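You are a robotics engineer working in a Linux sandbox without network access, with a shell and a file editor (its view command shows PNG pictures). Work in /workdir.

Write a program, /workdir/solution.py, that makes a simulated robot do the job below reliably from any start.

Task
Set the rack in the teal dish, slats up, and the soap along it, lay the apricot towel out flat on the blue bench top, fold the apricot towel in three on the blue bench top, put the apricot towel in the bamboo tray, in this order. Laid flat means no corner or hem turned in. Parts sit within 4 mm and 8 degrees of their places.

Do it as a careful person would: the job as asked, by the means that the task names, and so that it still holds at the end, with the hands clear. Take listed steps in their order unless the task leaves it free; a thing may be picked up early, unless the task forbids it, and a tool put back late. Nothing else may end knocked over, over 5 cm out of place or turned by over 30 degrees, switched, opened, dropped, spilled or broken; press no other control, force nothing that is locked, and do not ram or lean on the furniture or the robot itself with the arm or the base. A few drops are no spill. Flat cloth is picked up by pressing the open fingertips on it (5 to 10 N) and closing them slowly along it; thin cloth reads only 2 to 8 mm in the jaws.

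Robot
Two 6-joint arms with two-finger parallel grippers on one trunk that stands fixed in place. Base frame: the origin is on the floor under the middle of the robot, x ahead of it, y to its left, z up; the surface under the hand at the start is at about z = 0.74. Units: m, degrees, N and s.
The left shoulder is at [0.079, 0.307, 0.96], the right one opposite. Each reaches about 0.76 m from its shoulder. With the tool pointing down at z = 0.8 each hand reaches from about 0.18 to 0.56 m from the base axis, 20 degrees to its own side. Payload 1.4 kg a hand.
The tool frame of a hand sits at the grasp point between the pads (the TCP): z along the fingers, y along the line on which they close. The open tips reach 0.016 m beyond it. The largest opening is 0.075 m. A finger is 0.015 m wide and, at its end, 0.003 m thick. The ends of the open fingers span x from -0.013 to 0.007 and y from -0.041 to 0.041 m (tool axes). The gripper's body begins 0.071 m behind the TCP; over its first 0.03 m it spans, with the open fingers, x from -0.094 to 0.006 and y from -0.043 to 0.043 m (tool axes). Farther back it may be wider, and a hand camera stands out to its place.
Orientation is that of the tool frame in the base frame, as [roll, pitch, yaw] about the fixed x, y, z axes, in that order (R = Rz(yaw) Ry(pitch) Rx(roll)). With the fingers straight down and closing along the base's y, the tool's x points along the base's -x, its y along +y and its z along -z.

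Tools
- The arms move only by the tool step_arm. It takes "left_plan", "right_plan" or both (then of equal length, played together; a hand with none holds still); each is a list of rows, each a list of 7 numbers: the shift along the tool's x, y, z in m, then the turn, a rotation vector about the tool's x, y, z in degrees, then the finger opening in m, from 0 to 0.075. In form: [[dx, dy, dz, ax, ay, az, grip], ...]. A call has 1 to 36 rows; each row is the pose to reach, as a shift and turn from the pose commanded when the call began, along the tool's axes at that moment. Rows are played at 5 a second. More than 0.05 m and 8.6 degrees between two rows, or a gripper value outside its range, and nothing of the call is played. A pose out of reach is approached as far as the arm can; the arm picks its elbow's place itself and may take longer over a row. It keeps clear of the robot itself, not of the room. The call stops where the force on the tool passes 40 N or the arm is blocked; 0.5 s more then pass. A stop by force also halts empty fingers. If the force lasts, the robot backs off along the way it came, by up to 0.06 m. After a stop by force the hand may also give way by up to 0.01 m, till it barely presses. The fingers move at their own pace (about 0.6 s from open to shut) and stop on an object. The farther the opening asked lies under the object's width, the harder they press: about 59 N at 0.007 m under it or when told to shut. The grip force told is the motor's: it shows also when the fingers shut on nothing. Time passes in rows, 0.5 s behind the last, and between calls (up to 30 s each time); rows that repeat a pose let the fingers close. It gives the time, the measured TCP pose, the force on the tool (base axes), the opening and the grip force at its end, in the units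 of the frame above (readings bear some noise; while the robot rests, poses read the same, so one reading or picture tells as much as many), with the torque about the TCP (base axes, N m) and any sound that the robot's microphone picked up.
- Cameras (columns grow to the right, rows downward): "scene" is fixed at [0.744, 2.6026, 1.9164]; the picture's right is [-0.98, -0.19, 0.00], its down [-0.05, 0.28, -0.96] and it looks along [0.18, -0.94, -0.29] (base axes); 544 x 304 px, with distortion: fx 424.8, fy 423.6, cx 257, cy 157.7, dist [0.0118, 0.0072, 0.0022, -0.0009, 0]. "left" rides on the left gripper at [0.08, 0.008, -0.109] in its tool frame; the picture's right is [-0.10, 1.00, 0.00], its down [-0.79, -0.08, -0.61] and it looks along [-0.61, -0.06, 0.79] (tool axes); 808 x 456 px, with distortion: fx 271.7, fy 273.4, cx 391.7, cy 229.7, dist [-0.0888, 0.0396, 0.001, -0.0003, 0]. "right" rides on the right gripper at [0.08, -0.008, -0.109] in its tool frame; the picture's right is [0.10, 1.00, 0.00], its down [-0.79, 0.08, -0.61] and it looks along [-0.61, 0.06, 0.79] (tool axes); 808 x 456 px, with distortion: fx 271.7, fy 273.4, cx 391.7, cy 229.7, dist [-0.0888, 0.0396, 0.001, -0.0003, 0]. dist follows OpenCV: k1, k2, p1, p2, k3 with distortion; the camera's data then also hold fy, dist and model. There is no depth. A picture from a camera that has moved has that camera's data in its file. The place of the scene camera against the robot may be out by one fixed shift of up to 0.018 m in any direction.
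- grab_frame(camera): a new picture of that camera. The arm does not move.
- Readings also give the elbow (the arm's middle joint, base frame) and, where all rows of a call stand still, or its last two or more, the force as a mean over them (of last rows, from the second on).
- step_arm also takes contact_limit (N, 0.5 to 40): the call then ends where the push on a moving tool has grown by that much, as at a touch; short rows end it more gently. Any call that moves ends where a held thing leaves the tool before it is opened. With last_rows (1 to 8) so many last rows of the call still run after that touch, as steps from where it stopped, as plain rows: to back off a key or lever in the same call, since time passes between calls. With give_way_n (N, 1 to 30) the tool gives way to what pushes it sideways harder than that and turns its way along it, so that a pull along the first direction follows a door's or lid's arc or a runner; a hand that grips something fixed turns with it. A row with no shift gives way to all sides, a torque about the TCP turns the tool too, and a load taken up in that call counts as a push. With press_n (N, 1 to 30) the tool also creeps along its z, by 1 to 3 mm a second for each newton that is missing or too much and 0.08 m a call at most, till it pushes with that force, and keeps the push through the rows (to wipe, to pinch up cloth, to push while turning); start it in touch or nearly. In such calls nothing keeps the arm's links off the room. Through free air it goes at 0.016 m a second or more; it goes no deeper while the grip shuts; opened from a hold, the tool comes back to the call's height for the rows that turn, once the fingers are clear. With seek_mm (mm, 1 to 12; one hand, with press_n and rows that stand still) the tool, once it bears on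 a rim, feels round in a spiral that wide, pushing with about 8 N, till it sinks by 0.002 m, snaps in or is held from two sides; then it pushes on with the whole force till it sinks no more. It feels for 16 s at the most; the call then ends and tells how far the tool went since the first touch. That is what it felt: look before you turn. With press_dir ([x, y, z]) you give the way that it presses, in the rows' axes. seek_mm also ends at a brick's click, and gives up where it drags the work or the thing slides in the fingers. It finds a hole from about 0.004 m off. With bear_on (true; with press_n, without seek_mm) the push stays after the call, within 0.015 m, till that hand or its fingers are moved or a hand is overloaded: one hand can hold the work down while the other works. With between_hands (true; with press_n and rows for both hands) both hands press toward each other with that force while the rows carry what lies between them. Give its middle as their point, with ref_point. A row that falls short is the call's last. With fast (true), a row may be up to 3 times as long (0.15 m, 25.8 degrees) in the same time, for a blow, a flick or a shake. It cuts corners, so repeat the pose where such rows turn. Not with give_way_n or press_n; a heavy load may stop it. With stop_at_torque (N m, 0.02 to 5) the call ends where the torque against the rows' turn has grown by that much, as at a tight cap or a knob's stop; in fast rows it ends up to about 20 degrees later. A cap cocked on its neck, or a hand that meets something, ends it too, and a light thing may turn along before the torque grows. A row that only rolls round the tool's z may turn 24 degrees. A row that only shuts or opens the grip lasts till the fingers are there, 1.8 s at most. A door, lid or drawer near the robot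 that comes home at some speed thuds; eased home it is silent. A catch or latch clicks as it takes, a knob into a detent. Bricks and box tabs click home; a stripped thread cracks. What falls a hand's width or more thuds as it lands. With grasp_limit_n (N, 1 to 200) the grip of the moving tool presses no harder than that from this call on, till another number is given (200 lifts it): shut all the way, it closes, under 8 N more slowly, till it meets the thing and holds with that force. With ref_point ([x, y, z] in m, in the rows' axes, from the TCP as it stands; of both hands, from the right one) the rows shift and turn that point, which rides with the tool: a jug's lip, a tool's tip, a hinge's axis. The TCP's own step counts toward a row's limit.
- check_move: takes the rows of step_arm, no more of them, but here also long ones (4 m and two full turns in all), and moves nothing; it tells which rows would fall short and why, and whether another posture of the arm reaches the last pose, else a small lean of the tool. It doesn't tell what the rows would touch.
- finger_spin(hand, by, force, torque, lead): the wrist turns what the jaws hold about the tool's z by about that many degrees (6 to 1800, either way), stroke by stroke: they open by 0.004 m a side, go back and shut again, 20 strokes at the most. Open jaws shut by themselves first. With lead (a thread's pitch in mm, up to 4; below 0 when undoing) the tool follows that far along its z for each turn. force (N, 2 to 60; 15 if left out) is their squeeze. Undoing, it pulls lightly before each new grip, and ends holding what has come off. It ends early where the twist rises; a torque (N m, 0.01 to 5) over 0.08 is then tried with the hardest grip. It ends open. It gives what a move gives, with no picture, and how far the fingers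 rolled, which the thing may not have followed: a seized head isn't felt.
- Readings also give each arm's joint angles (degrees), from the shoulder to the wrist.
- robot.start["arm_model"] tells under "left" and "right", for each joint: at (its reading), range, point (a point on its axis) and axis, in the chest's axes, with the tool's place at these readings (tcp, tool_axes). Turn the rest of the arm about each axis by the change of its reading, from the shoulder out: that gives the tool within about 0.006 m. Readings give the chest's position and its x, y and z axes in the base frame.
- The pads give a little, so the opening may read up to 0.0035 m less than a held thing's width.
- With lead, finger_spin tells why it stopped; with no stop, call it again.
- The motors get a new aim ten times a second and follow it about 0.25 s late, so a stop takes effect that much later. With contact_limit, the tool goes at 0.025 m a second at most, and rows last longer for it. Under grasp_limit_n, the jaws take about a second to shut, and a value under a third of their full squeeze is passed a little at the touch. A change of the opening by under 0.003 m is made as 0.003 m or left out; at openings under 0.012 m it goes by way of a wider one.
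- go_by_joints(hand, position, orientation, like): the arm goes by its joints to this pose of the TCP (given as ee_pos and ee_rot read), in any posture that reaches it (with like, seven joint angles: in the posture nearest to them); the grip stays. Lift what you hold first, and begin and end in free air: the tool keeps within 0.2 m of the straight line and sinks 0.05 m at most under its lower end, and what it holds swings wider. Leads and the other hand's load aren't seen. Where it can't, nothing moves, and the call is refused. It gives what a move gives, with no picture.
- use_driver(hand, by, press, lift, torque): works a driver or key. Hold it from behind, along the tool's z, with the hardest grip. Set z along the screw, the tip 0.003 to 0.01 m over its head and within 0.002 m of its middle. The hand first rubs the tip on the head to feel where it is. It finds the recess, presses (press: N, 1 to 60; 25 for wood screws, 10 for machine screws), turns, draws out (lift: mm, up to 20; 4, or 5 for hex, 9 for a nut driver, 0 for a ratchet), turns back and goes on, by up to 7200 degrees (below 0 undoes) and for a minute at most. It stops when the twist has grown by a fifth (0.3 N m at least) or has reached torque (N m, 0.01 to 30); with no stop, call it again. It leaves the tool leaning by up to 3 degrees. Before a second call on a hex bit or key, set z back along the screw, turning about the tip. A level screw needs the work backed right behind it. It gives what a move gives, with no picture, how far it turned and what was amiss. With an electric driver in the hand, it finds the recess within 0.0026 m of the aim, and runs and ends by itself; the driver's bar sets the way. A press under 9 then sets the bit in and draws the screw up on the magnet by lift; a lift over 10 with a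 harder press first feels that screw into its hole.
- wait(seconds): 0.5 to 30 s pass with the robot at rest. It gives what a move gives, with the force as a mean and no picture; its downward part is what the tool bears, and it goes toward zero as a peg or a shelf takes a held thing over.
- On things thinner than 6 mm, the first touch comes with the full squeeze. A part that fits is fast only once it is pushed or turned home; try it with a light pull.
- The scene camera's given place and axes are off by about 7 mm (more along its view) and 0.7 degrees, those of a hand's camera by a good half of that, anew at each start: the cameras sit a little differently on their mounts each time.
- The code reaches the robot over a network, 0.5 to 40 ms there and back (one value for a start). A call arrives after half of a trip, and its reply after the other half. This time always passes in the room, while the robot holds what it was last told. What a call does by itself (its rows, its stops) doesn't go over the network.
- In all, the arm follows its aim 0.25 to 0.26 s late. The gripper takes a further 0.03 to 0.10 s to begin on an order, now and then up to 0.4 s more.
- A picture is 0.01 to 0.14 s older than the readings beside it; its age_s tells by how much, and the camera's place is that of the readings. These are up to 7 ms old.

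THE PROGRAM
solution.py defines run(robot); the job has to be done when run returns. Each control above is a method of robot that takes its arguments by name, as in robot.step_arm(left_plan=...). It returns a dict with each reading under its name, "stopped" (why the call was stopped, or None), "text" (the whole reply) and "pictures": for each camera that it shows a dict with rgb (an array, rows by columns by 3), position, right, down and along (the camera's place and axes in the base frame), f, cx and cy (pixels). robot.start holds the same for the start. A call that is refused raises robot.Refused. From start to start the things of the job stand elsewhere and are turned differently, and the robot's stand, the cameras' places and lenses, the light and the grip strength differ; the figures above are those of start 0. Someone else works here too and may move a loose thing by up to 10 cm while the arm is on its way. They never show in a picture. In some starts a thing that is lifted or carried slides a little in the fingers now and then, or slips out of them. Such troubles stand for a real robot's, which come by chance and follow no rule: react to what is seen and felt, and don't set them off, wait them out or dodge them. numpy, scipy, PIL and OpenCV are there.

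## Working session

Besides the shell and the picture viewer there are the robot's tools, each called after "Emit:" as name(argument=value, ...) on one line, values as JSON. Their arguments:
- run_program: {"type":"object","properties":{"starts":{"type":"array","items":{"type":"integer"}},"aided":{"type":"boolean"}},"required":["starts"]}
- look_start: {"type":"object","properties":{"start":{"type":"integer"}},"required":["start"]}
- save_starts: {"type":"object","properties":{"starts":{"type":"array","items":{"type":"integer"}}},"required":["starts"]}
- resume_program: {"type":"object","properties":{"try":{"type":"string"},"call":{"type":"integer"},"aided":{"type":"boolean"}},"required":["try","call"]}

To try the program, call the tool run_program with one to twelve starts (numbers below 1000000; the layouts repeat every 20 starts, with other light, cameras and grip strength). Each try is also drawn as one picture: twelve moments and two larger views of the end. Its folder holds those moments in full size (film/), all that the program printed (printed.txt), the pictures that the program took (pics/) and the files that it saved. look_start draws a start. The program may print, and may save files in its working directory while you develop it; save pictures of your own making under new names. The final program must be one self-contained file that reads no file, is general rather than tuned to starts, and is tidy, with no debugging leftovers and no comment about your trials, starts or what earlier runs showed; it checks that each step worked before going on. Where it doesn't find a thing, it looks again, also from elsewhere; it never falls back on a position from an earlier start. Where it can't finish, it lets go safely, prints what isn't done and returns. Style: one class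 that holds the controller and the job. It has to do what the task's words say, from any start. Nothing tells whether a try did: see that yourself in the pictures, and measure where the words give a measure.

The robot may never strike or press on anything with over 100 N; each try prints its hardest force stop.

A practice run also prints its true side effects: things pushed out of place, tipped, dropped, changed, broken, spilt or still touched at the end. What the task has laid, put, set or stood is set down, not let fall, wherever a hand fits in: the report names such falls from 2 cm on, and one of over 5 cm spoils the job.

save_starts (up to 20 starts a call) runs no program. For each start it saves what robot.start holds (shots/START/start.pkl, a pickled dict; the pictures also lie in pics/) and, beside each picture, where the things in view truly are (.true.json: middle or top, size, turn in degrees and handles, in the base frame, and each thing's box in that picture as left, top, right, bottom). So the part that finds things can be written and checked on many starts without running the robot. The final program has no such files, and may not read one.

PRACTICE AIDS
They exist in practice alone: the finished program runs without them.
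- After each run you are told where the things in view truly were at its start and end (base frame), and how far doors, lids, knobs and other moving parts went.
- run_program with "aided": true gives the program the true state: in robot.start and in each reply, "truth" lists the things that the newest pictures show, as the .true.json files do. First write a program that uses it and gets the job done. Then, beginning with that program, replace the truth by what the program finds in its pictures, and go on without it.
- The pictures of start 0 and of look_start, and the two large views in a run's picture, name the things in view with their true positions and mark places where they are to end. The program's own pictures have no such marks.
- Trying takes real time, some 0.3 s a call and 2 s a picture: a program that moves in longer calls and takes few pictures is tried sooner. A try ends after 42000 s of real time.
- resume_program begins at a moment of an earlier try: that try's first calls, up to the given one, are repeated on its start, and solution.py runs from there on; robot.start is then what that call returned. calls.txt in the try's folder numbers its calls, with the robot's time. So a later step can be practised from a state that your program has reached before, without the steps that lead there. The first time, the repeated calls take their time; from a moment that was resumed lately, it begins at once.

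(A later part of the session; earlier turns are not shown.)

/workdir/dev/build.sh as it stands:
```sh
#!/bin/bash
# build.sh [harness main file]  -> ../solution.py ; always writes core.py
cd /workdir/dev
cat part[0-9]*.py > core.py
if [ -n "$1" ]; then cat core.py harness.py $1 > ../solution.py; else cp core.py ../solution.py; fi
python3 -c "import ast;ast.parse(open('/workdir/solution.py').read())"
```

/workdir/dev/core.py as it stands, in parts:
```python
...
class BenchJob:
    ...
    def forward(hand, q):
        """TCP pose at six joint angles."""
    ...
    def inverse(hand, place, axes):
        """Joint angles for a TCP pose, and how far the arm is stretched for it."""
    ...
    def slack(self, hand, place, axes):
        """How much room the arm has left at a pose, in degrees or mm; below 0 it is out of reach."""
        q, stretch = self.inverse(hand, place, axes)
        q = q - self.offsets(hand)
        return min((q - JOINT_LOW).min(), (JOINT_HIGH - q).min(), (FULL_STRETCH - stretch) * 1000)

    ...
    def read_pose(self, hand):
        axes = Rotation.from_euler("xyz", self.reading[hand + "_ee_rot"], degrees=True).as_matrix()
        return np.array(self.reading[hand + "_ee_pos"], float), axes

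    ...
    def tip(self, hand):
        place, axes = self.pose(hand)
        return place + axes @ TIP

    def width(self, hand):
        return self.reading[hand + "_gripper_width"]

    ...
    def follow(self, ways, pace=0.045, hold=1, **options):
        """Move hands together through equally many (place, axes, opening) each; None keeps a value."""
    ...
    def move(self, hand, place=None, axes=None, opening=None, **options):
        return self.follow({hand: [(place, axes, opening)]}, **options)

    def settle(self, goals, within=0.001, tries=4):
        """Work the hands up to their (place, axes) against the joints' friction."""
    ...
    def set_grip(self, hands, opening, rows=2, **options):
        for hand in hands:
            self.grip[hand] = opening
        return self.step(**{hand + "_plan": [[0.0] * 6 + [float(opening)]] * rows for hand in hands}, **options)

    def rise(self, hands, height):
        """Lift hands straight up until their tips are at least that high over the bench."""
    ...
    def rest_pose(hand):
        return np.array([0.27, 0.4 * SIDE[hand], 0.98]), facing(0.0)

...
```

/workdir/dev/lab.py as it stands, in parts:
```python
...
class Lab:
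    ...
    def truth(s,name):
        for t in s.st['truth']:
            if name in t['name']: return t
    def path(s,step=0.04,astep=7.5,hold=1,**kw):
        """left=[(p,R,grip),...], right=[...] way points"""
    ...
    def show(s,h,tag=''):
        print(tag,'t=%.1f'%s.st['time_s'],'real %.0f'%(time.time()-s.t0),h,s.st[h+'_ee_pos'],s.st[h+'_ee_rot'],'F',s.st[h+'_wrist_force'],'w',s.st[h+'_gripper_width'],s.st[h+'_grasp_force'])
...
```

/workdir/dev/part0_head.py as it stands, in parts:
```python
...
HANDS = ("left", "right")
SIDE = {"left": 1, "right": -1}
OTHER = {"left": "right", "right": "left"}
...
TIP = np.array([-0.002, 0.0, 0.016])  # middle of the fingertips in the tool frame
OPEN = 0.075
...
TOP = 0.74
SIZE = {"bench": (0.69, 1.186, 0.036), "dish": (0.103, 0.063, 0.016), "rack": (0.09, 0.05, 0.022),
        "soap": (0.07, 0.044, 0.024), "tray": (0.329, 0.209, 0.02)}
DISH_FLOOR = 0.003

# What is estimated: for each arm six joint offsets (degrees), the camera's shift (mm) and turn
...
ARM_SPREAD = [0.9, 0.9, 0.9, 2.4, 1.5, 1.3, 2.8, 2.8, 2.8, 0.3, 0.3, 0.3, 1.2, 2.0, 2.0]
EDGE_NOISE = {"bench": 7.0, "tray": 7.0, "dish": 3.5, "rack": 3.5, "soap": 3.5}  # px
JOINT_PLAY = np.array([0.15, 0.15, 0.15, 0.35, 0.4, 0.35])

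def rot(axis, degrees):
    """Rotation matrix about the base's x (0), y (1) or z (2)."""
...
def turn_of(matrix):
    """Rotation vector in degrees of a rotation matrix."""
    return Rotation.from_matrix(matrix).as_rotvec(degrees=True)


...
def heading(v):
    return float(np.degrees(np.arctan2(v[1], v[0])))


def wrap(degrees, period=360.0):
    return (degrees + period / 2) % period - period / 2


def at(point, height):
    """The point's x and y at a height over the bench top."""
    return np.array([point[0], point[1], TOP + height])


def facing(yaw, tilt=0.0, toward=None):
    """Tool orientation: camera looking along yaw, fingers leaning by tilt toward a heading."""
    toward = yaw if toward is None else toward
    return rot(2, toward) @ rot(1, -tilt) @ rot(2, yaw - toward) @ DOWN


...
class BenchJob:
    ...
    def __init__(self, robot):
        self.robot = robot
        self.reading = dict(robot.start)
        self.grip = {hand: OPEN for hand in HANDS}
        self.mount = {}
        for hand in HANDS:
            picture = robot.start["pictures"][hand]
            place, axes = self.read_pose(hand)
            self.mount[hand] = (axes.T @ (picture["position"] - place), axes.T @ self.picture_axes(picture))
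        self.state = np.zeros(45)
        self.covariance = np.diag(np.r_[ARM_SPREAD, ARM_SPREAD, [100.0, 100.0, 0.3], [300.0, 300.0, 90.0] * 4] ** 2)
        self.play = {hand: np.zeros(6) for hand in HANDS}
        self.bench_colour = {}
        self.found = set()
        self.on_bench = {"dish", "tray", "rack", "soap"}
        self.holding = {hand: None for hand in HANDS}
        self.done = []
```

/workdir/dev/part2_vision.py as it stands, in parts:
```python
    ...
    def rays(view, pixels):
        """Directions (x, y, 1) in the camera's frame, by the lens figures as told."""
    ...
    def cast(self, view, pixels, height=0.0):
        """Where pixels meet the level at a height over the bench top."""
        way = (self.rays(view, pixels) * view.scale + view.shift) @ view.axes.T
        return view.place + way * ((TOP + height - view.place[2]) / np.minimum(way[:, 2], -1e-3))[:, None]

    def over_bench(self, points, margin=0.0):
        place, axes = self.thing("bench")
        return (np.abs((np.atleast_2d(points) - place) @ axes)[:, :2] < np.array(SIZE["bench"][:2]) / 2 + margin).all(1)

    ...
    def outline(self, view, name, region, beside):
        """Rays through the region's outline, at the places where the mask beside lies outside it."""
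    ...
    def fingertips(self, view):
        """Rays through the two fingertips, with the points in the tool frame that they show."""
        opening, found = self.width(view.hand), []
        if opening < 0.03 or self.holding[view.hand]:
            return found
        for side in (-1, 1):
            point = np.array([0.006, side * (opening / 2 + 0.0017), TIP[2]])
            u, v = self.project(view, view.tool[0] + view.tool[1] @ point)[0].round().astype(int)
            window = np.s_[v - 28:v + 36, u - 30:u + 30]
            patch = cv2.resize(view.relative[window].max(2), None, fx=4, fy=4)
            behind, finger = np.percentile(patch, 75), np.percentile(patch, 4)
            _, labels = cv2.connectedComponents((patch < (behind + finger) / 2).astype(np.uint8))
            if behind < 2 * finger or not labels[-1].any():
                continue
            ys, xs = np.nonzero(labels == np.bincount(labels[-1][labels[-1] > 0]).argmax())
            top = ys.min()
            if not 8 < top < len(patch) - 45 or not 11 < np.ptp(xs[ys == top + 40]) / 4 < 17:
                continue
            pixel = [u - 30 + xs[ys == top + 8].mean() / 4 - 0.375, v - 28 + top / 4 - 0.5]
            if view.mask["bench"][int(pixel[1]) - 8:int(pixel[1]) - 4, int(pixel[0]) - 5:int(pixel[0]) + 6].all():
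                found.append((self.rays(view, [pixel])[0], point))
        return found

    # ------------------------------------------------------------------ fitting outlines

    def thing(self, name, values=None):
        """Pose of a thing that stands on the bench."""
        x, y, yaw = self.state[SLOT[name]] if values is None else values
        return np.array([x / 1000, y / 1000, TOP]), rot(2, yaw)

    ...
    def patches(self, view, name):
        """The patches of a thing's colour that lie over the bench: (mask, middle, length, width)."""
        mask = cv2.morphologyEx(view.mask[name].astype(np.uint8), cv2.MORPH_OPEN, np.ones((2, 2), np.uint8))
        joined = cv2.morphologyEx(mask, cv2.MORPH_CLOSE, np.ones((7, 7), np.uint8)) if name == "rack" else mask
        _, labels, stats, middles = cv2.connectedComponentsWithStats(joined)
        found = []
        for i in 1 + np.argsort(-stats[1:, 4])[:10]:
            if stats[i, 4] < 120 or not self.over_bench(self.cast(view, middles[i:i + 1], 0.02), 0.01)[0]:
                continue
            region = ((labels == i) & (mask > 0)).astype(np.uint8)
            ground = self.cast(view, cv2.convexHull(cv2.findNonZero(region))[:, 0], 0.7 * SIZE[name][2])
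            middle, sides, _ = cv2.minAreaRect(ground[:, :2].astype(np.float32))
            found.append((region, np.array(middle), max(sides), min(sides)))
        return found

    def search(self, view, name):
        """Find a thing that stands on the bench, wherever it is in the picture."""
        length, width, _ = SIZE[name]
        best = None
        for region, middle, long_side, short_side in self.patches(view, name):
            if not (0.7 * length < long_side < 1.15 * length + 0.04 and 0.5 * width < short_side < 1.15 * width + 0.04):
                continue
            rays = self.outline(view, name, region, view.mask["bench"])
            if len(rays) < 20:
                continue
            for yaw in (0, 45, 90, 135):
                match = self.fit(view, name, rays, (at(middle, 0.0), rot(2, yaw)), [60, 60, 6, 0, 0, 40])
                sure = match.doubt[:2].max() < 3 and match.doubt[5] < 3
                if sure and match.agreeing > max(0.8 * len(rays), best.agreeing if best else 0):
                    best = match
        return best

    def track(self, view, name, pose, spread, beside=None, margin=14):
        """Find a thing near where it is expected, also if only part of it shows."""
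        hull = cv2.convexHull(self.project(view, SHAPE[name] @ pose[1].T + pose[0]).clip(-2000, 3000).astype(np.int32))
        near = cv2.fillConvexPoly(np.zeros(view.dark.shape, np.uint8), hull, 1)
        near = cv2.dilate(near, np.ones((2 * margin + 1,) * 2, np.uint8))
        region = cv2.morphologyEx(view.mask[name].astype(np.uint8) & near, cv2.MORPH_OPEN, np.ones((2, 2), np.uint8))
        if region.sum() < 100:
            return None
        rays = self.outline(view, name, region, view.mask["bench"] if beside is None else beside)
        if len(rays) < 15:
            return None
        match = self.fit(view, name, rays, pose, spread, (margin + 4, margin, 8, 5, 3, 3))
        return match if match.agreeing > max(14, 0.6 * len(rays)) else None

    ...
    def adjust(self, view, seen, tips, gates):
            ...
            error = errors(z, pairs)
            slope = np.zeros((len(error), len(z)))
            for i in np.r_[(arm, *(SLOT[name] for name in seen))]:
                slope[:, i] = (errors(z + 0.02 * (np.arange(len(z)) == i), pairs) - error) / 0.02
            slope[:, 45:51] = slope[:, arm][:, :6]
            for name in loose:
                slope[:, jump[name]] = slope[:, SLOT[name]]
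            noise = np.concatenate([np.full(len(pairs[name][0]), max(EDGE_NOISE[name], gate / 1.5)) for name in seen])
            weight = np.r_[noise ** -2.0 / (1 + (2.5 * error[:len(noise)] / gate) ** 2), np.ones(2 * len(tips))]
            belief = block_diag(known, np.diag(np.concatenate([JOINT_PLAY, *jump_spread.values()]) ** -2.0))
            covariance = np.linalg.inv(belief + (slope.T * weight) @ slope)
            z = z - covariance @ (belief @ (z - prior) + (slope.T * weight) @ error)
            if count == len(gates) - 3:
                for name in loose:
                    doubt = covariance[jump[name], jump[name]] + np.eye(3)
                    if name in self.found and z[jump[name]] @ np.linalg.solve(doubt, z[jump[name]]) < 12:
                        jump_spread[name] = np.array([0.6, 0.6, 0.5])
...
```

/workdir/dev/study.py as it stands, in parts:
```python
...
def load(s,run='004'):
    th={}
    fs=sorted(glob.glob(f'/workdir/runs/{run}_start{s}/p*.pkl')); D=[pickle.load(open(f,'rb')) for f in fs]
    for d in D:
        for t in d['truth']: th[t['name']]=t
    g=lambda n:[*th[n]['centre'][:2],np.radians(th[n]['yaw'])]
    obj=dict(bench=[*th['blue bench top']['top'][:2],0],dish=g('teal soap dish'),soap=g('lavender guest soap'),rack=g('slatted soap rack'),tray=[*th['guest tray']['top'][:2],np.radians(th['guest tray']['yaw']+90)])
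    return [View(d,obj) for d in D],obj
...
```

```bash
cd /workdir/dev; python3 - <<'E'
s=open('part2_vision.py').read()
s=s.replace('''        if opening < 0.03 or self.holding[view.hand]:
            return found
''','''        if opening < 0.06 or view.hand in self.tips_known:
            return []
''')
s=s.replace('''                found.append((self.rays(view, [pixel])[0], point))
        return found
''','''                found.append((self.rays(view, [pixel])[0], point))
                shifts.append(np.subtract(pixel, (u, v)))
        if len(found) < 2 or np.linalg.norm(shifts[0] - shifts[1]) > 10:
            return []
        self.tips_known.add(view.hand)
        return found
''')
s=s.replace("opening, found = self.width(view.hand), []","opening, found, shifts = self.width(view.hand), [], []")
s=s.replace("np.ones(2 * len(tips))]","np.full(2 * len(tips), 3.0)]")
s=s.replace('"""Rays through the two fingertips, with the points in the tool frame that they show."""','"""Once for each hand: rays through both fingertips, with the points in the tool frame that they show."""')
open('part2_vision.py','w').write(s)
s=open('part0_head.py').read()
s=s.replace("        self.found = set()\n","        self.found, self.tips_known = set(), set()\n")
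open('part0_head.py','w').write(s)
E
./build.sh; python3 replay1.py
```

```text
0.05 1 7
    3 [5.2 4.8 4.8 5.3] [5.8 5.6 5.7 5.8] [ 3.  4.  3. 13. 12.  8.] [ 0.5 -0. ]
    9 [2.7 2.7 1.7 5. ] [3.3 3.5 2.3 6.1] [ 5.  6.  4. 17. 22. 10.] [-0.5  1.2]
    11 [5.  5.2 3.3 8.6] [ 6.2  6.3  4.8 10.1] [ 5.  6.  4. 15. 18. 11.] [-0.4  1.7]
    12 [8.9 9.5 8.9 9.5] [10.2 11.1 10.1 10.2] [ 4.  5.  4. 16. 23. 16.] [ 0.6 -1.2]
0.05 2 7
    3 [5.2 4.9 4.8 5.4] [6.1 5.9 5.9 6. ] [ 6.  7.  5. 16. 15. 13.] [ 0.4 -0.1]
    9 [2.1 2.1 1.1 4. ] [2.6 2.7 2.3 4.5] [10. 10.  6. 24. 29. 15.] [-0.8  1. ]
    11 [4.4 4.5 3.  8. ] [5.9 5.5 4.5 9.6] [10. 11.  6. 19. 26. 19.] [-0.5  1.3]
    12 [8.9 9.4 9.1 8.7] [ 9.8 10.8  9.9  9.2] [ 8. 10.  6. 22. 30. 21.] [ 0.4 -1.1]
0.05 2 14
    3 [6.7 6.3 6.3 6.3] [7.4 7.1 7.4 6.9] [ 5.  7.  5. 15. 15. 13.] [ 0.6 -0. ]
    9 [2.1 2.2 1.1 4.4] [4.4 3.8 3.5 5.4] [ 8.  8.  5. 21. 25. 14.] [-0.6  1. ]
    11 [2.5 3.  1.7 8. ] [4.4 4.4 3.3 9.9] [ 7. 11.  5. 19. 25. 18.] [-0.6  0.8]
    12 [8.5 9.  8.6 8. ] [ 9.6 10.8  9.6  8.9] [ 7.  9.  6. 20. 27. 18.] [ 0.5 -0.7]
0.3 2 14
    3 [6.8 6.3 6.5 5.9] [7.5 7.1 7.5 6.6] [ 5.  7.  5. 15. 14. 12.] [0.6 0. ]
    9 [1.8 2.6 1.7 6.3] [3.8 3.7 2.7 7.5] [ 7.  9.  5. 20. 24. 12.] [-0.4  0.8]
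    11 [ 3.   3.9  1.8 10.2] [ 5.1  5.7  3.2 13.9] [ 7. 10.  5. 18. 23. 17.] [-0.4  0.7]
    12 [ 8.9  9.7  8.4 10.7] [10.3 11.1  9.5 13.3] [ 7.  8.  6. 18. 24. 15.] [ 0.4 -0.5]
0.05 3 20
    3 [7.5 7.3 7.1 7.3] [8.1 7.8 8.  8.2] [ 8. 10.  7. 18. 21. 17.] [ 0.6 -0. ]
    9 [2.5 2.6 1.4 4.8] [6.1 5.2 5.2 6.5] [11. 11.  6. 24. 28. 18.] [-0.6  0.8]
    11 [2.3 2.8 1.8 9.9] [ 4.4  4.6  3.2 12.5] [11. 14.  7. 21. 32. 26.] [-0.6  0.5]
    12 [7.5 8.1 7.7 6.4] [8.5 9.5 8.8 7.4] [10. 14.  8. 22. 34. 19.] [ 0.4 -0.3]
```

```bash
cd /workdir/dev; python3 - <<'E'
s=open('part0_head.py').read()
s=s.replace('JOINT_PLAY = np.array([0.15, 0.15, 0.15, 0.35, 0.4, 0.35])','JOINT_PLAY = np.array([0.2, 0.2, 0.2, 0.45, 0.5, 0.45])')
s=s.replace('{"bench": 7.0, "tray": 7.0,','{"bench": 8.0, "tray": 8.0,')
s=s.replace('[100.0, 100.0, 0.3]','[100.0, 100.0, 0.1]')
s=s.replace('DISH_FLOOR = 0.003\n','SEAT = {"rack": 0.003, "soap": 0.025}  # height of each part\'s underside when it is in its place\n')
s=s.replace('''        self.holding = {hand: None for hand in HANDS}
''','''        self.rack_offset = np.zeros(3)
''')
open('part0_head.py','w').write(s)
s=open('part2_vision.py').read()
s=s.replace('''        joined = cv2.morphologyEx(mask, cv2.MORPH_CLOSE, np.ones((7, 7), np.uint8)) if name == "rack" else mask
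''','''        gap = {"rack": 7, "dish": 41}.get(name, 1)
        joined = cv2.dilate(mask, np.ones((gap, gap), np.uint8))
''')
s=s.replace('''            if stats[i, 4] < 120 or not self.over_bench(self.cast(view, middles[i:i + 1], 0.02), 0.01)[0]:
                continue
            region = ((labels == i) & (mask > 0)).astype(np.uint8)
''','''            region = ((labels == i) & (mask > 0)).astype(np.uint8)
            if region.sum() < 120 or not self.over_bench(self.cast(view, middles[i:i + 1], 0.02), 0.01)[0]:
                continue
''')
s=s.replace('''    def search(self, view, name):
        """Find a thing that stands on the bench, wherever it is in the picture."""''','''    def search(self, view, name, height=0.0, beside=None):
        """Find a thing that stands at a height over the bench, wherever it is in the picture."""''')
s=s.replace('''            rays = self.outline(view, name, region, view.mask["bench"])
            if len(rays) < 20:''','''            rays = self.outline(view, name, region, view.mask["bench"] if beside is None else beside)
            if len(rays) < 20:''')
s=s.replace("(at(middle, 0.0), rot(2, yaw)), [60, 60, 6, 0, 0, 40])","(at(middle, height), rot(2, yaw)), [60, 60, 6, 0, 0, 40])")
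open('part2_vision.py','w').write(s)
E
cat > part3_parts.py <<'E'

    # ------------------------------------------------------------------ finding things

    def survey(self):
        """Look over the bench from several postures, so that both arms are modelled."""
        for x, y, z, yaw in ((0.32, 0.22, 0.99, -10), (0.42, 0.27, 0.97, -75), (0.36, 0.16, 0.92, 20)):
            self.follow({hand: [(np.array([x, 0.04 + y * SIDE[hand], z]), facing(yaw * SIDE[hand]), OPEN)]
                         for hand in HANDS})
            for hand in HANDS:
                self.look(hand)

    def park(self, hands):
        """Take hands up and out of the way."""
        hands = [hand for hand in hands if np.linalg.norm(self.pose(hand)[0] - self.rest_pose(hand)[0]) > 0.03]
        if hands:
            self.rise(hands, 0.12)
            self.follow({hand: [(*self.rest_pose(hand), None)] for hand in hands}, hold=0)

    def lookouts(self, first):
        """Pictures of the bench from one place after another, beginning with the given hand."""
        for x, y, z, yaw, tilt in ((0.33, 0.13, 0.95, -10, 0), (0.42, 0.3, 0.98, -60, 10), (0.3, 0.3, 0.99, 15, 5),
                                   (0.5, 0.1, 0.98, -25, 25), (0.26, 0.05, 0.93, -30, 0), (0.55, 0.35, 0.98, 10, 25)):
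            for hand in (first, OTHER[first]):
                self.park([OTHER[hand]])
                self.rise([hand], 0.12)
                self.move(hand, np.array([x, y * SIDE[hand], z]), facing(yaw * SIDE[hand], tilt))
                yield self.look(hand)

    def find(self, name, hand):
        """Look from place to place until a thing that stands on the bench is seen."""
        if not any(name in view.seen for view in self.lookouts(hand)):
            raise RuntimeError(f"the {name} is not to be seen")

    # ------------------------------------------------------------------ rack and soap

    def place_of(self, name):
        """Where a part belongs."""
        place, axes = self.thing("dish")
        return at(place + axes @ self.rack_offset * (0.7 if name == "soap" else 0.0), SEAT[name]), axes

    @staticmethod
    def grasp_pose(pose, flip, tilt, above=0.0):
        """TCP pose for taking a part by its long sides."""
        axes = facing(heading(pose[1][:, 0]) + flip, tilt)
        return pose[0] + [0, 0, GRASP_HEIGHT + above] - axes @ TIP, axes

    def plan_carry(self, source, target, hands=HANDS):
        """The hand, the flips at both ends and the tilt that best reach both poses, or None."""
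        options = []
        for hand in hands:
            for tilt in (0, 8, -8, 16, 24, 32):
                ends = [max((min(self.slack(hand, *self.grasp_pose(pose, flip, tilt, above)) for above in (0.0, 0.06)), flip)
                            for flip in (0, 180)) for pose in (source, target)]
                room = min(ends[0][0], ends[1][0])
                if room > 3:
                    options.append((min(room, 18) - 0.3 * abs(tilt), hand, ends[0][1], ends[1][1], tilt))
        return max(options)[1:] if options else None

    def halfway(self, source, target):
        """A free spot on the bench from which a part can be carried on, where no single carry does it."""
        others = [self.thing(name)[0] for name in self.on_bench - {"tray"}]
        near = self.thing("bench")[0][0] - SIZE["bench"][0] / 2
        spots = [(at((x, y), 0.0), rot(2, yaw)) for x in np.arange(near + 0.07, 0.62, 0.03)
                 for y in self.thing("bench")[0][1] + np.arange(-0.2, 0.16, 0.03) for yaw in (0, 45, 90, 135)]
        for spot in sorted(spots, key=lambda spot: np.linalg.norm(spot[0] - [0.4, 0.0, TOP])):
            if (all(np.linalg.norm(spot[0] - other) > 0.125 or np.linalg.norm(other - source[0]) < 0.01 for other in others)
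                    and self.plan_carry(source, spot) and self.plan_carry(spot, target)):
                return spot
        raise RuntimeError("a part is out of reach")

    def part_seen(self, view, name):
        """A part's pose in the picture: on the bench, or in or on the dish."""
        if name in view.seen:
            return self.thing(name)
        beside = view.mask["bench"] | view.mask["dish"] | (view.mask["wood"] & (name == "soap"))
        match = self.track(view, name, self.place_of(name), [12, 12, 2, 1, 1, 8], beside, margin=24)
        if match is None or match.agreeing < 0.75 * len(match.rays):
            match = self.search(view, name, SEAT[name], beside) or match
        if match is None or match.doubt[:2].max() > 2.5:
            return None
        return match.pose

    def pick(self, name, source, target):
        """Take a part up. Returns (hand, the part's pose in the tool frame), or None with empty hands."""
        opening = SIZE[name][1] + 0.016
        for _ in range(6):
            plan = self.plan_carry(source, target) or self.plan_carry(source, self.halfway(source, target))
            hand, flip, _, tilt = plan
            hover = self.grasp_pose(source, flip, tilt, 0.035)
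            self.park([OTHER[hand]])
            if np.linalg.norm(self.pose(hand)[0] - hover[0]) > 0.02 or np.linalg.norm(turn_of(hover[1] @ self.pose(hand)[1].T)) > 12:
                self.rise([hand], 0.08)
                self.move(hand, hover[0] + [0, 0, 0.04], hover[1], opening, hold=0)
            self.move(hand, *hover, opening)
            self.settle({hand: hover}, 0.002, 1)
            seen = self.part_seen(self.look(hand), name)
            if seen is None:
                return None
            twist = wrap(heading(seen[1][:, 0]) - heading(source[1][:, 0]), 180)
            near = np.linalg.norm(seen[0] - source[0]) < 0.008 and abs(twist) < 8
            source = seen[0], rot(2, heading(source[1][:, 0]) + twist)
            if near:
                break
        else:
            return None
        grasp = self.grasp_pose(source, flip, tilt)
        self.settle({hand: self.grasp_pose(source, flip, tilt, 0.018)}, 0.0015, 2)
        self.move(hand, *grasp, contact_limit=10)
        self.settle({hand: grasp}, 0.001, 3 if self.pose(hand)[0][2] < grasp[0][2] + 0.006 else 0)
        if self.pose(hand)[0][2] < grasp[0][2] + 0.003:
            self.set_grip([hand], 0.0, 6, grasp_limit_n=25)
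            place, axes = self.pose(hand)
            inside = axes.T @ (source[0] + [0, 0, 0.012] - place) * [1, 0, 1] - axes.T @ [0, 0, 0.012]
            if self.holds(hand, name):
                self.on_bench.discard(name)
                self.move(hand, place + [0, 0, TOP + CARRY_HEIGHT - source[0][2]], axes)
                return hand, (inside, grasp[1].T @ source[1])
        self.set_grip([hand], opening, 3)
        self.rise([hand], 0.08)
        return None

    def holds(self, hand, name):
        return -0.007 < self.width(hand) - SIZE[name][1] < 0.006

    def held_pose(self, view, name, held):
        """A held part's pose in the tool frame, corrected by the picture."""
        place, axes = view.tool
        beside = view.mask["bench"] | view.mask["dish"] | (view.mask["wood"] & (name == "soap"))
        match = self.track(view, name, (place + axes @ held[0], axes @ held[1]), [10, 1, 3, 1, 6, 1.5], beside, margin=30)
        return held if match is None else (axes.T @ (match.pose[0] - place), axes.T @ match.pose[1])

    def carry_pose(self, hand, held, target, above):
        """TCP pose that has the held part level, that high over the target."""
        poses = []
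        for flip in (0, 180):
            axes = target[1] @ rot(2, flip) @ held[1].T
            poses.append((target[0] + [0, 0, above] - axes @ held[0], axes))
        return max(poses, key=lambda pose: self.slack(hand, *pose))

    def put(self, hand, name, held, spot=None):
        """Carry the held part to its place, or to a spot on the bench, and set it down."""
        clear = 0.02 if name == "rack" else 0.008
        for attempt in range(7):
            target = spot or self.place_of(name)
            far = np.linalg.norm((self.tip(hand) - target[0])[:2]) > 0.015
            goal = self.carry_pose(hand, held, target, TOP + CARRY_HEIGHT - target[0][2] if far else clear)
            if self.slack(hand, *goal) < 0 and not spot:
                spot = self.halfway_in_hand(hand, held)
                continue
            if far:
                self.rise([hand], CARRY_HEIGHT + GRASP_HEIGHT)
            self.move(hand, *goal, pace=0.025)
            self.settle({hand: goal}, 0.001, 1 if far else 3)
            if not self.holds(hand, name):
                break
            view = self.look(hand)
            held = self.held_pose(view, name, held)
            if not spot and "dish" not in view.seen:
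                self.rise([hand], 0.09 + 0.02 * attempt)
                self.look(hand)
                continue
            goal = self.carry_pose(hand, held, spot or self.place_of(name), clear)
            if not far and np.linalg.norm((goal[0] - self.pose(hand)[0])[:2]) < 0.003:
                break
        if self.holds(hand, name):
            target = spot or self.place_of(name)
            self.settle({hand: self.carry_pose(hand, held, target, clear)}, 0.001, 2)
            self.settle({hand: self.carry_pose(hand, held, target, 0.004)}, 0.0007, 4)
            self.move(hand, *self.carry_pose(hand, held, target, -0.001), contact_limit=6)
        self.set_grip([hand], SIZE[name][1] + 0.009, 4)
        self.move(hand, self.pose(hand)[0] + [0, 0, 0.025], pace=0.015, hold=0)
        self.move(hand, self.pose(hand)[0] + [0, 0, 0.025], opening=OPEN)

    def halfway_in_hand(self, hand, held):
        """A free spot on the bench that the hand reaches with the part as it holds it."""
        place, axes = self.pose(hand)
        others = [self.thing(name)[0] for name in self.on_bench]
        spots = [(at(place + rot(2, a)[:, 0] * r, 0.0), rot(2, heading((axes @ held[1])[:, 0])))
                 for r in (0.0, 0.04, 0.08, 0.12, 0.16) for a in range(0, 360, 30)]
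        for spot in spots:
            if (self.over_bench(spot[0], -0.06)[0] and all(np.linalg.norm(spot[0] - other) > 0.115 for other in others)
                    and self.slack(hand, *self.carry_pose(hand, held, spot, 0.02)) > 3):
                return spot
        raise RuntimeError("no free spot for a part")

    def seat(self, name):
        """Bring a part to its place and check it there; again if it isn't well within the limits."""
        source, hand = (self.thing(name) if name in self.found else None), "right" if name == "rack" else "left"
        for attempt in range(8):
            if "dish" not in self.found:
                self.find("dish", hand)
            if source is None:
                source = next(filter(None, (self.part_seen(view, name) for view in self.lookouts(hand))), None)
            if source is None:
                raise RuntimeError(f"the {name} is not to be seen")
            taken = self.pick(name, source, self.place_of(name))
            if taken:
                hand, held = taken
                direct = self.slack(hand, *self.carry_pose(hand, held, self.place_of(name), 0.02)) > 0
                self.put(hand, name, held, None if direct else self.halfway(source, self.place_of(name)))
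            view = self.look(hand)
            source = self.part_seen(view, name) if taken else None
            if source is None or "dish" not in view.seen:
                continue
            place, axes = self.place_of(name)
            off = source[0] - place
            if np.hypot(*off[:2]) < 0.002 + 0.0003 * attempt and abs(off[2]) < 0.005 and \
                    abs(wrap(heading(source[1][:, 0]) - heading(axes[:, 0]), 180)) < 4.5:
                if name == "rack":
                    self.rack_offset = axes.T @ off * [1, 1, 0]
                return
        raise RuntimeError(f"the {name} would not sit in its place")
E
sed -i 's/^SEAT = /GRASP_HEIGHT, CARRY_HEIGHT = 0.013, 0.042  # fingertips over a part'"'"'s underside; a carried part over the bench\nSEAT = /' part0_head.py
cat > harness.py <<'E'


# ======================= development harness (not part of the final program) =======================
import os, sys, pickle, time, traceback
sys.path.insert(0, '/workdir/dev')
import overlay
np.set_printoptions(precision=3, suppress=True, linewidth=200)
START = int(os.getcwd().split('start')[-1]) if 'start' in os.getcwd() else 0
LOG = open('log.txt', 'w', buffering=1)
def log(*a): print(*a, file=LOG)
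class Spy:
    def __init__(s, robot, n=0):
        s.r = robot; s.start = robot.start; s.Refused = robot.Refused; s.n = n; s.job = None; s.truth = {}; s.t0 = time.time(); s.time = 0
        for t in robot.start.get('truth', []): s.truth[t['name']] = t
    def __getattr__(s, name):
        f = getattr(s.r, name)
        def g(**k):
            s.save(); r = f(**k); s.n += 1; s.time = r.get('time_s', s.time)
            for t in r.get('truth', []): s.truth[t['name']] = t
            who = '<'.join(fr.name for fr in traceback.extract_stack()[-2:-7:-1] if fr.name not in ('step', 'follow', 'look', 'run', 'main', '<module>'))
            if name == 'step_arm':
                hs = [h for h in HANDS if h + '_plan' in k]; s.job.reading.update(r)
                log(s.n, '%.1f' % s.time, who, len(k[hs[0] + '_plan']), *[f"{h[0].upper()}{(s.job.tip(h) - [0, 0, TOP]).round(3)} w{r[h + '_gripper_width']:.4f} F{r[h + '_wrist_force']}" for h in hs], (r['stopped'] or '')[:60])
            return r
        return g
    def save(s):
        d = {k: v for k, v in s.job.__dict__.items() if k != 'robot'}
        d['reading'] = {k: v for k, v in d['reading'].items() if k not in ('pictures', 'text')}
        os.makedirs('st', exist_ok=True); pickle.dump(d, open(f'st/{s.n}.pkl', 'wb'))
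class Dev(BenchJob):
    def look(s, hand):
        before = {k: pickle.loads(pickle.dumps(v)) for k, v in s.__dict__.items() if k not in ('robot', 'reading')}
        before['reading'] = {k: v for k, v in s.reading.items() if k not in ('pictures', 'text')}
        v = super().look(hand); n = s.robot.n
        pickle.dump(dict(pic=v.picture, cam=hand, job=before, truth=dict(s.robot.truth)), open(f'p{n:03d}_{hand}.pkl', 'wb'))
        t = s.towel_truth()
        log(n, 'look', hand, sorted(v.seen - {'bench'}), *([t['own_corners'], t['lies_open']] if t and s.done[-1:] == ['soap'] or len(s.done) > 2 and t else []))
        return v
    def towel_truth(s): return s.robot.truth.get('apricot towel')
    def true_off(s, a, b):
        T = s.robot.truth; N = dict(dish='teal soap dish', rack='slatted soap rack', soap='lavender guest soap')
        if N[a] not in T: return None
        A, B = T[N[a]], T[N[b]]
        return ((np.array(A['centre']) - B['centre']) * 1e3).round(), wrap(A['yaw'] - B['yaw'], 180), A['tilt']
def begin(robot, resume=None):
    """resume=(try, call): take the job's state from that try"""
    spy = Spy(robot, resume[1] if resume else 0)
    if resume:
        J = Dev.__new__(Dev); J.__dict__.update(pickle.load(open(f'/workdir/runs/{resume[0]}/st/{resume[1]}.pkl', 'rb'))); J.robot = spy
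    else:
        J = Dev(spy)
    spy.job = J
    return J
E
cat > m_parts.py <<'E'
def run(robot):
    J = begin(robot)
    try:
        J.survey()
        J.seat('rack'); J.done.append('rack'); print('rack', J.robot.n, J.true_off('rack', 'dish'), J.rack_offset * 1e3)
        J.seat('soap'); J.done.append('soap'); print('soap', J.robot.n, J.true_off('soap', 'rack'), J.true_off('soap', 'dish'))
        J.park(HANDS)
    except RuntimeError as e:
        print('FAIL', e)
    J.robot.save(); print('real', round(time.time() - J.robot.t0))
E
./build.sh m_parts.py
```

```text
(no output)
```

Emit:
run_program(starts=[0,16,8], aided=true)

```text
start 0: the program ran to its end; ended at 152 s after 148 calls; force stops 0; side effects: none; picture: runs/006_start0/film.png
truly, at the start (base frame, m): teal soap dish middle [0.384, -0.089, 0.748], turned 101.0 degrees; slatted soap rack middle [0.335, -0.215, 0.751], turned -17.0 degrees; lavender guest soap middle [0.389, 0.048, 0.752], turned -44.0 degrees; apricot towel middle [0.417, -0.38, 0.76], its own corners [[0.327, -0.283, 0.769], [0.322, -0.463, 0.747], [0.497, -0.479, 0.782], [0.511, -0.29, 0.747]], 31% lying open; blue bench top top [0.628, 0.07, 0.74], turned -90.0 degrees; guest tray top [0.472, 0.482, 0.745], turned -92.0 degrees; towel basket middle [0.419, -0.38, 0.757], turned -92.0 degrees; bamboo tray middle [0.472, 0.482, 0.75], turned -92.0 degrees
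truly, at the end (base frame, m): teal soap dish middle [0.369, -0.094, 0.748], turned 101.0 degrees; slatted soap rack middle [0.366, -0.097, 0.755], turned 101.0 degrees; lavender guest soap middle [0.371, -0.094, 0.778], turned 101.0 degrees; apricot towel middle [0.417, -0.38, 0.76], its own corners [[0.327, -0.283, 0.769], [0.322, -0.463, 0.747], [0.497, -0.479, 0.782], [0.511, -0.29, 0.747]], 31% lying open; blue bench top top [0.628, 0.07, 0.74], turned -90.0 degrees; guest tray top [0.472, 0.482, 0.745], turned -92.0 degrees; towel basket middle [0.419, -0.38, 0.757], turned -92.0 degrees; bamboo tray middle [0.472, 0.482, 0.75], turned -92.0 degrees
rack 89 (array([ 1., -1., 13.]), 0.0, 14) [-0.675  0.43   0.   ]
soap 146 (array([ 5.,  3., 23.]), 0.0, 0) (array([ 2.,  0., 30.]), 0.0, 0)
real 596

start 16: the program ran to its end; ended at 104 s after 84 calls; force stops 0; side effects: guest rack is still touched; guest dish is still touched; picture: runs/006_start16/film.png
truly, at the start (base frame, m): teal soap dish middle [0.425, 0.071, 0.748], turned -166.0 degrees; slatted soap rack middle [0.421, -0.135, 0.751], turned 114.0 degrees; lavender guest soap middle [0.422, 0.183, 0.752], turned -92.0 degrees; apricot towel middle [0.594, -0.266, 0.76], its own corners [[0.485, -0.192, 0.769], [0.521, -0.369, 0.747], [0.696, -0.344, 0.782], [0.665, -0.156, 0.747]], 31% lying open; blue bench top top [0.678, 0.17, 0.74], turned -90.0 degrees; guest tray top [0.515, 0.531, 0.745], turned -93.0 degrees; bamboo tray middle [0.515, 0.531, 0.75], turned -93.0 degrees
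truly, at the end (base frame, m): teal soap dish middle [0.283, -0.399, 0.951], turned 180.0 degrees; slatted soap rack middle [0.287, -0.399, 0.96], turned -180.0 degrees; lavender guest soap middle [0.422, 0.183, 0.752], turned -92.0 degrees; apricot towel middle [0.594, -0.266, 0.76], its own corners [[0.485, -0.192, 0.769], [0.521, -0.369, 0.747], [0.696, -0.344, 0.782], [0.665, -0.156, 0.747]], 31% lying open; blue bench top top [0.678, 0.17, 0.74], turned -90.0 degrees; guest tray top [0.515, 0.531, 0.745], turned -93.0 degrees; bamboo tray middle [0.515, 0.531, 0.75], turned -93.0 degrees; towel basket middle [0.596, -0.265, 0.757], turned -78.0 degrees
FAIL the rack is not to be seen
real 460

start 8: the program ran to its end; ended at 158 s after 173 calls; force stops 0; side effects: none; picture: runs/006_start8/film.png
truly, at the start (base frame, m): teal soap dish middle [0.404, -0.127, 0.748], turned -80.0 degrees; slatted soap rack middle [0.401, -0.27, 0.751], turned -75.0 degrees; lavender guest soap middle [0.417, 0.038, 0.752], turned -66.0 degrees; apricot towel middle [0.505, -0.445, 0.76], its own corners [[0.408, -0.356, 0.769], [0.418, -0.536, 0.747], [0.594, -0.537, 0.782], [0.592, -0.347, 0.747]], 30% lying open; blue bench top top [0.678, 0.02, 0.74], turned -90.0 degrees; guest tray top [0.53, 0.359, 0.745], turned -86.0 degrees; bamboo tray middle [0.53, 0.359, 0.75], turned -86.0 degrees; towel basket middle [0.507, -0.445, 0.757], turned -87.0 degrees
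truly, at the end (base frame, m): teal soap dish middle [0.452, -0.17, 0.748], turned -170.0 degrees; slatted soap rack middle [0.453, -0.17, 0.755], turned 11.0 degrees; lavender guest soap middle [0.452, -0.17, 0.778], turned 10.0 degrees; apricot towel middle [0.505, -0.445, 0.76], its own corners [[0.408, -0.356, 0.769], [0.418, -0.536, 0.747], [0.594, -0.537, 0.782], [0.592, -0.347, 0.747]], 30% lying open; blue bench top top [0.678, 0.02, 0.74], turned -90.0 degrees; guest tray top [0.53, 0.359, 0.745], turned -86.0 degrees; towel basket middle [0.507, -0.445, 0.757], turned -87.0 degrees; bamboo tray middle [0.53, 0.359, 0.75], turned -86.0 degrees
rack 140 (array([1., 0., 7.]), 1.0, 0) [2.034 0.04  0.   ]
soap 171 (array([-1.,  0., 23.]), -1.0, 0) (array([ 0.,  0., 30.]), 0.0, 0)
real 649
```

```bash
cd /workdir; sed -n 1,62p runs/006_start0/log.txt | cut -c1-150
```

```text
1 1.6 survey 5 L[0.319 0.26  0.234] w0.0750 F[-0.3, -0.4, -0.6] R[ 0.32  -0.181  0.235] w0.0750 F[-4.0, -3.7, -0.6] 
2 look left ['soap', 'tray']
3 look right ['dish', 'rack', 'soap']
4 4.9 survey 10 L[0.422 0.307 0.216] w0.0750 F[-0.4, -0.7, 0.6] R[ 0.421 -0.224  0.215] w0.0750 F[-0.8, 0.1, 0.4] 
5 look left ['dish', 'soap', 'tray']
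6 look right ['dish', 'rack', 'soap']
7 8.6 survey 13 L[0.364 0.202 0.162] w0.0750 F[3.8, -0.3, 1.0] R[ 0.365 -0.123  0.161] w0.0750 F[1.8, 0.1, 0.0] 
8 look left ['dish', 'soap', 'tray']
9 look right ['dish', 'rack', 'soap']
10 10.8 park<pick<seat 6 L[0.269 0.401 0.221] w0.0750 F[2.4, 0.3, 0.5] 
11 12.0 move<pick<seat 3 R[ 0.34  -0.215  0.09 ] w0.0659 F[4.1, 1.7, -0.5] 
12 12.9 move<pick<seat 2 R[ 0.342 -0.213  0.051] w0.0659 F[1.0, 0.8, 1.5] 
13 13.7 settle<pick<seat 1 R[ 0.338 -0.213  0.046] w0.0659 F[-1.6, -0.2, -0.1] 
14 look right ['dish', 'rack', 'soap']
15 14.7 settle<pick<seat 1 R[ 0.341 -0.213  0.032] w0.0659 F[-2.9, -0.3, 1.3] 
16 15.4 settle<pick<seat 1 R[ 0.342 -0.213  0.032] w0.0659 F[-1.1, -0.5, 1.3] 
17 16.9 move<pick<seat 2 R[ 0.341 -0.213  0.014] w0.0659 F[0.0, -0.7, -0.3] 
18 17.6 settle<pick<seat 1 R[ 0.341 -0.213  0.012] w0.0659 F[-0.3, -0.2, 1.4] 
19 20.6 set_grip<pick<seat 6 R[ 0.34  -0.213  0.012] w0.0492 F[-0.1, 0.5, 1.6] 
20 21.6 move<pick<seat 2 R[ 0.337 -0.214  0.047] w0.0492 F[0.6, 1.4, -1.9] 
21 22.3 rise<put<seat 1 R[ 0.335 -0.215  0.054] w0.0492 F[0.2, 0.3, -1.4] 
22 26.1 move<put<seat 16 R[ 0.393 -0.088  0.061] w0.0492 F[-2.0, -1.4, 0.6] 
23 26.8 settle<put<seat 1 R[ 0.392 -0.087  0.056] w0.0492 F[-1.3, -1.1, 0.8] 
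24 look right ['dish', 'soap']
25 28.0 move<put<seat 2 R[ 0.391 -0.087  0.035] w0.0492 F[-0.1, -0.3, 0.4] 
26 28.7 settle<put<seat 1 R[ 0.391 -0.087  0.034] w0.0492 F[0.8, 0.1, 0.2] 
27 29.5 settle<put<seat 1 R[ 0.387 -0.09   0.031] w0.0492 F[1.8, 1.2, 0.1] 
28 30.2 settle<put<seat 1 R[ 0.388 -0.09   0.032] w0.0492 F[0.0, -1.1, -0.5] 
29 look right ['dish', 'soap']
30 31.2 settle<put<seat 1 R[ 0.39  -0.088  0.036] w0.0492 F[1.9, 1.2, -1.4] 
31 32.0 settle<put<seat 1 R[ 0.395 -0.084  0.028] w0.0492 F[-4.1, -3.0, 0.7] 
32 32.8 settle<put<seat 1 R[ 0.395 -0.085  0.027] w0.0492 F[-1.9, -0.5, 3.9] 
33 33.5 settle<put<seat 1 R[ 0.395 -0.085  0.027] w0.0492 F[-0.2, 0.7, 7.4] 
34 34.3 settle<put<seat 1 R[ 0.395 -0.086  0.026] w0.0492 F[0.5, 1.6, 9.5] 
35 35.6 move<put<seat 2 R[ 0.394 -0.086  0.023] w0.0496 F[-1.8, 0.4, 15.8] 
36 36.9 set_grip<put<seat 4 R[ 0.392 -0.087  0.016] w0.0595 F[-0.2, 2.4, 12.4] 
37 37.9 move<put<seat 2 R[ 0.381 -0.095  0.018] w0.0595 F[1.3, 1.2, -0.1] 
38 38.8 move<put<seat 2 R[ 0.374 -0.101  0.032] w0.0745 F[0.1, 0.0, -1.3] 
39 look right ['dish']
40 39.9 rise<pick<seat 2 R[ 0.375 -0.099  0.081] w0.0745 F[-0.4, -0.8, -1.8] 
41 40.7 move<pick<seat 1 R[ 0.387 -0.088  0.093] w0.0655 F[0.6, 0.7, -0.1] 
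42 41.6 move<pick<seat 2 R[ 0.393 -0.082  0.062] w0.0655 F[-1.4, 0.2, 1.1] 
43 42.4 settle<pick<seat 1 R[ 0.387 -0.088  0.052] w0.0655 F[-1.6, -1.3, 1.1] 
44 look right ['dish', 'soap']
45 43.3 settle<pick<seat 1 R[ 0.386 -0.089  0.035] w0.0655 F[0.4, 1.0, 0.6] 
46 44.8 move<pick<seat 2 R[ 0.387 -0.089  0.016] w0.0654 F[1.7, 1.9, 3.6] 
47 51.4 set_grip<pick<seat 6 R[ 0.387 -0.09   0.016] w0.0536 F[1.1, 1.6, 3.7] 
48 52.8 move<pick<seat 2 R[ 0.383 -0.094  0.043] w0.0492 F[-0.7, 0.3, -0.7] 
49 53.8 move<put<seat 2 R[ 0.391 -0.088  0.044] w0.0492 F[-1.5, -0.5, -0.4] 
50 54.5 settle<put<seat 1 R[ 0.392 -0.087  0.04 ] w0.0492 F[-1.4, -1.6, 0.0] 
51 55.3 settle<put<seat 1 R[ 0.39  -0.089  0.036] w0.0492 F[-0.6, 0.4, 0.1] 
52 56.0 settle<put<seat 1 R[ 0.391 -0.089  0.036] w0.0492 F[-0.4, 0.3, -0.2] 
53 look right ['dish', 'soap']
54 57.0 settle<put<seat 1 R[ 0.389 -0.092  0.035] w0.0492 F[3.0, 3.3, -1.5] 
55 57.7 settle<put<seat 1 R[ 0.39  -0.091  0.042] w0.0492 F[1.7, 1.5, -1.0] 
56 58.5 settle<put<seat 1 R[ 0.394 -0.087  0.037] w0.0492 F[-0.7, 0.2, 1.0] 
57 59.2 settle<put<seat 1 R[ 0.391 -0.088  0.03 ] w0.0492 F[-2.9, -1.7, 4.5] 
58 60.0 settle<put<seat 1 R[ 0.391 -0.089  0.03 ] w0.0492 F[-4.1, -3.5, 7.7] 
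59 60.7 settle<put<seat 1 R[ 0.391 -0.089  0.03 ] w0.0492 F[-2.9, -1.4, 6.9] 
60 61.9 move<put<seat 2 R[ 0.391 -0.089  0.028] w0.0496 F[-1.9, 0.9, 12.4] 
61 63.4 set_grip<put<seat 4 R[ 0.388 -0.091  0.016] w0.0595 F[-1.3, 1.0, 6.8] 
62 64.3 move<put<seat 2 R[ 0.38  -0.099  0.018] w0.0597 F[-0.3, 1.0, -1.3] 
```

```bash
cd /workdir/dev; cat > m_fric.py <<'E'
def run(robot):
    J = begin(robot); h='right'
    cmd = list(J.read_pose(h)); out=[]
    def goq(q, hold=0, **k):
        q0 = J.inverse(h,*cmd)[0]; n=int(np.ceil(np.abs(q-q0).max()/3.0+1e-9))
        P=[J.forward(h,q0+(q-q0)*(i+1)/n) for i in range(n)]; P+=P[-1:]*hold
        r=J.robot.step_arm(right_plan=[[*map(float,cmd[1].T@(p-cmd[0])),*map(float,turn_of(cmd[1].T@R)),.075] for p,R in P],**k)
        J.reading.update(r); cmd[:]=P[-1]
        out.append((q.copy(),J.inverse(h,*J.read_pose(h))[0],r['right_joint angles'],r['right_wrist_force'])); return r
    for p,R in (([.38,-.12,.84],facing(60)),([.6,-.2,.88],facing(10,35))):
        q=J.inverse(h,np.array(p),R)[0]; goq(q,1)
        for d in [0,.3,.6,.9,1.2,1.5,1.8,2.1,2.1,1.8,1.5,1.2,.9,.6,.3,0,-.3,-.6,-.9,0,1,2,0,-2,-2,2,-2,0]:
            goq(q+d*np.array([1,1,-1,1,1,1]))
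    pickle.dump(out,open('fric.pkl','wb'))
    q=J.inverse(h,np.array([.6,-.2,.74]),facing(10,35))[0]
    r=goq(q,0,contact_limit=6); print(r['text']); print(r.keys())
E
./build.sh m_fric.py
```

```text
(no output)
```

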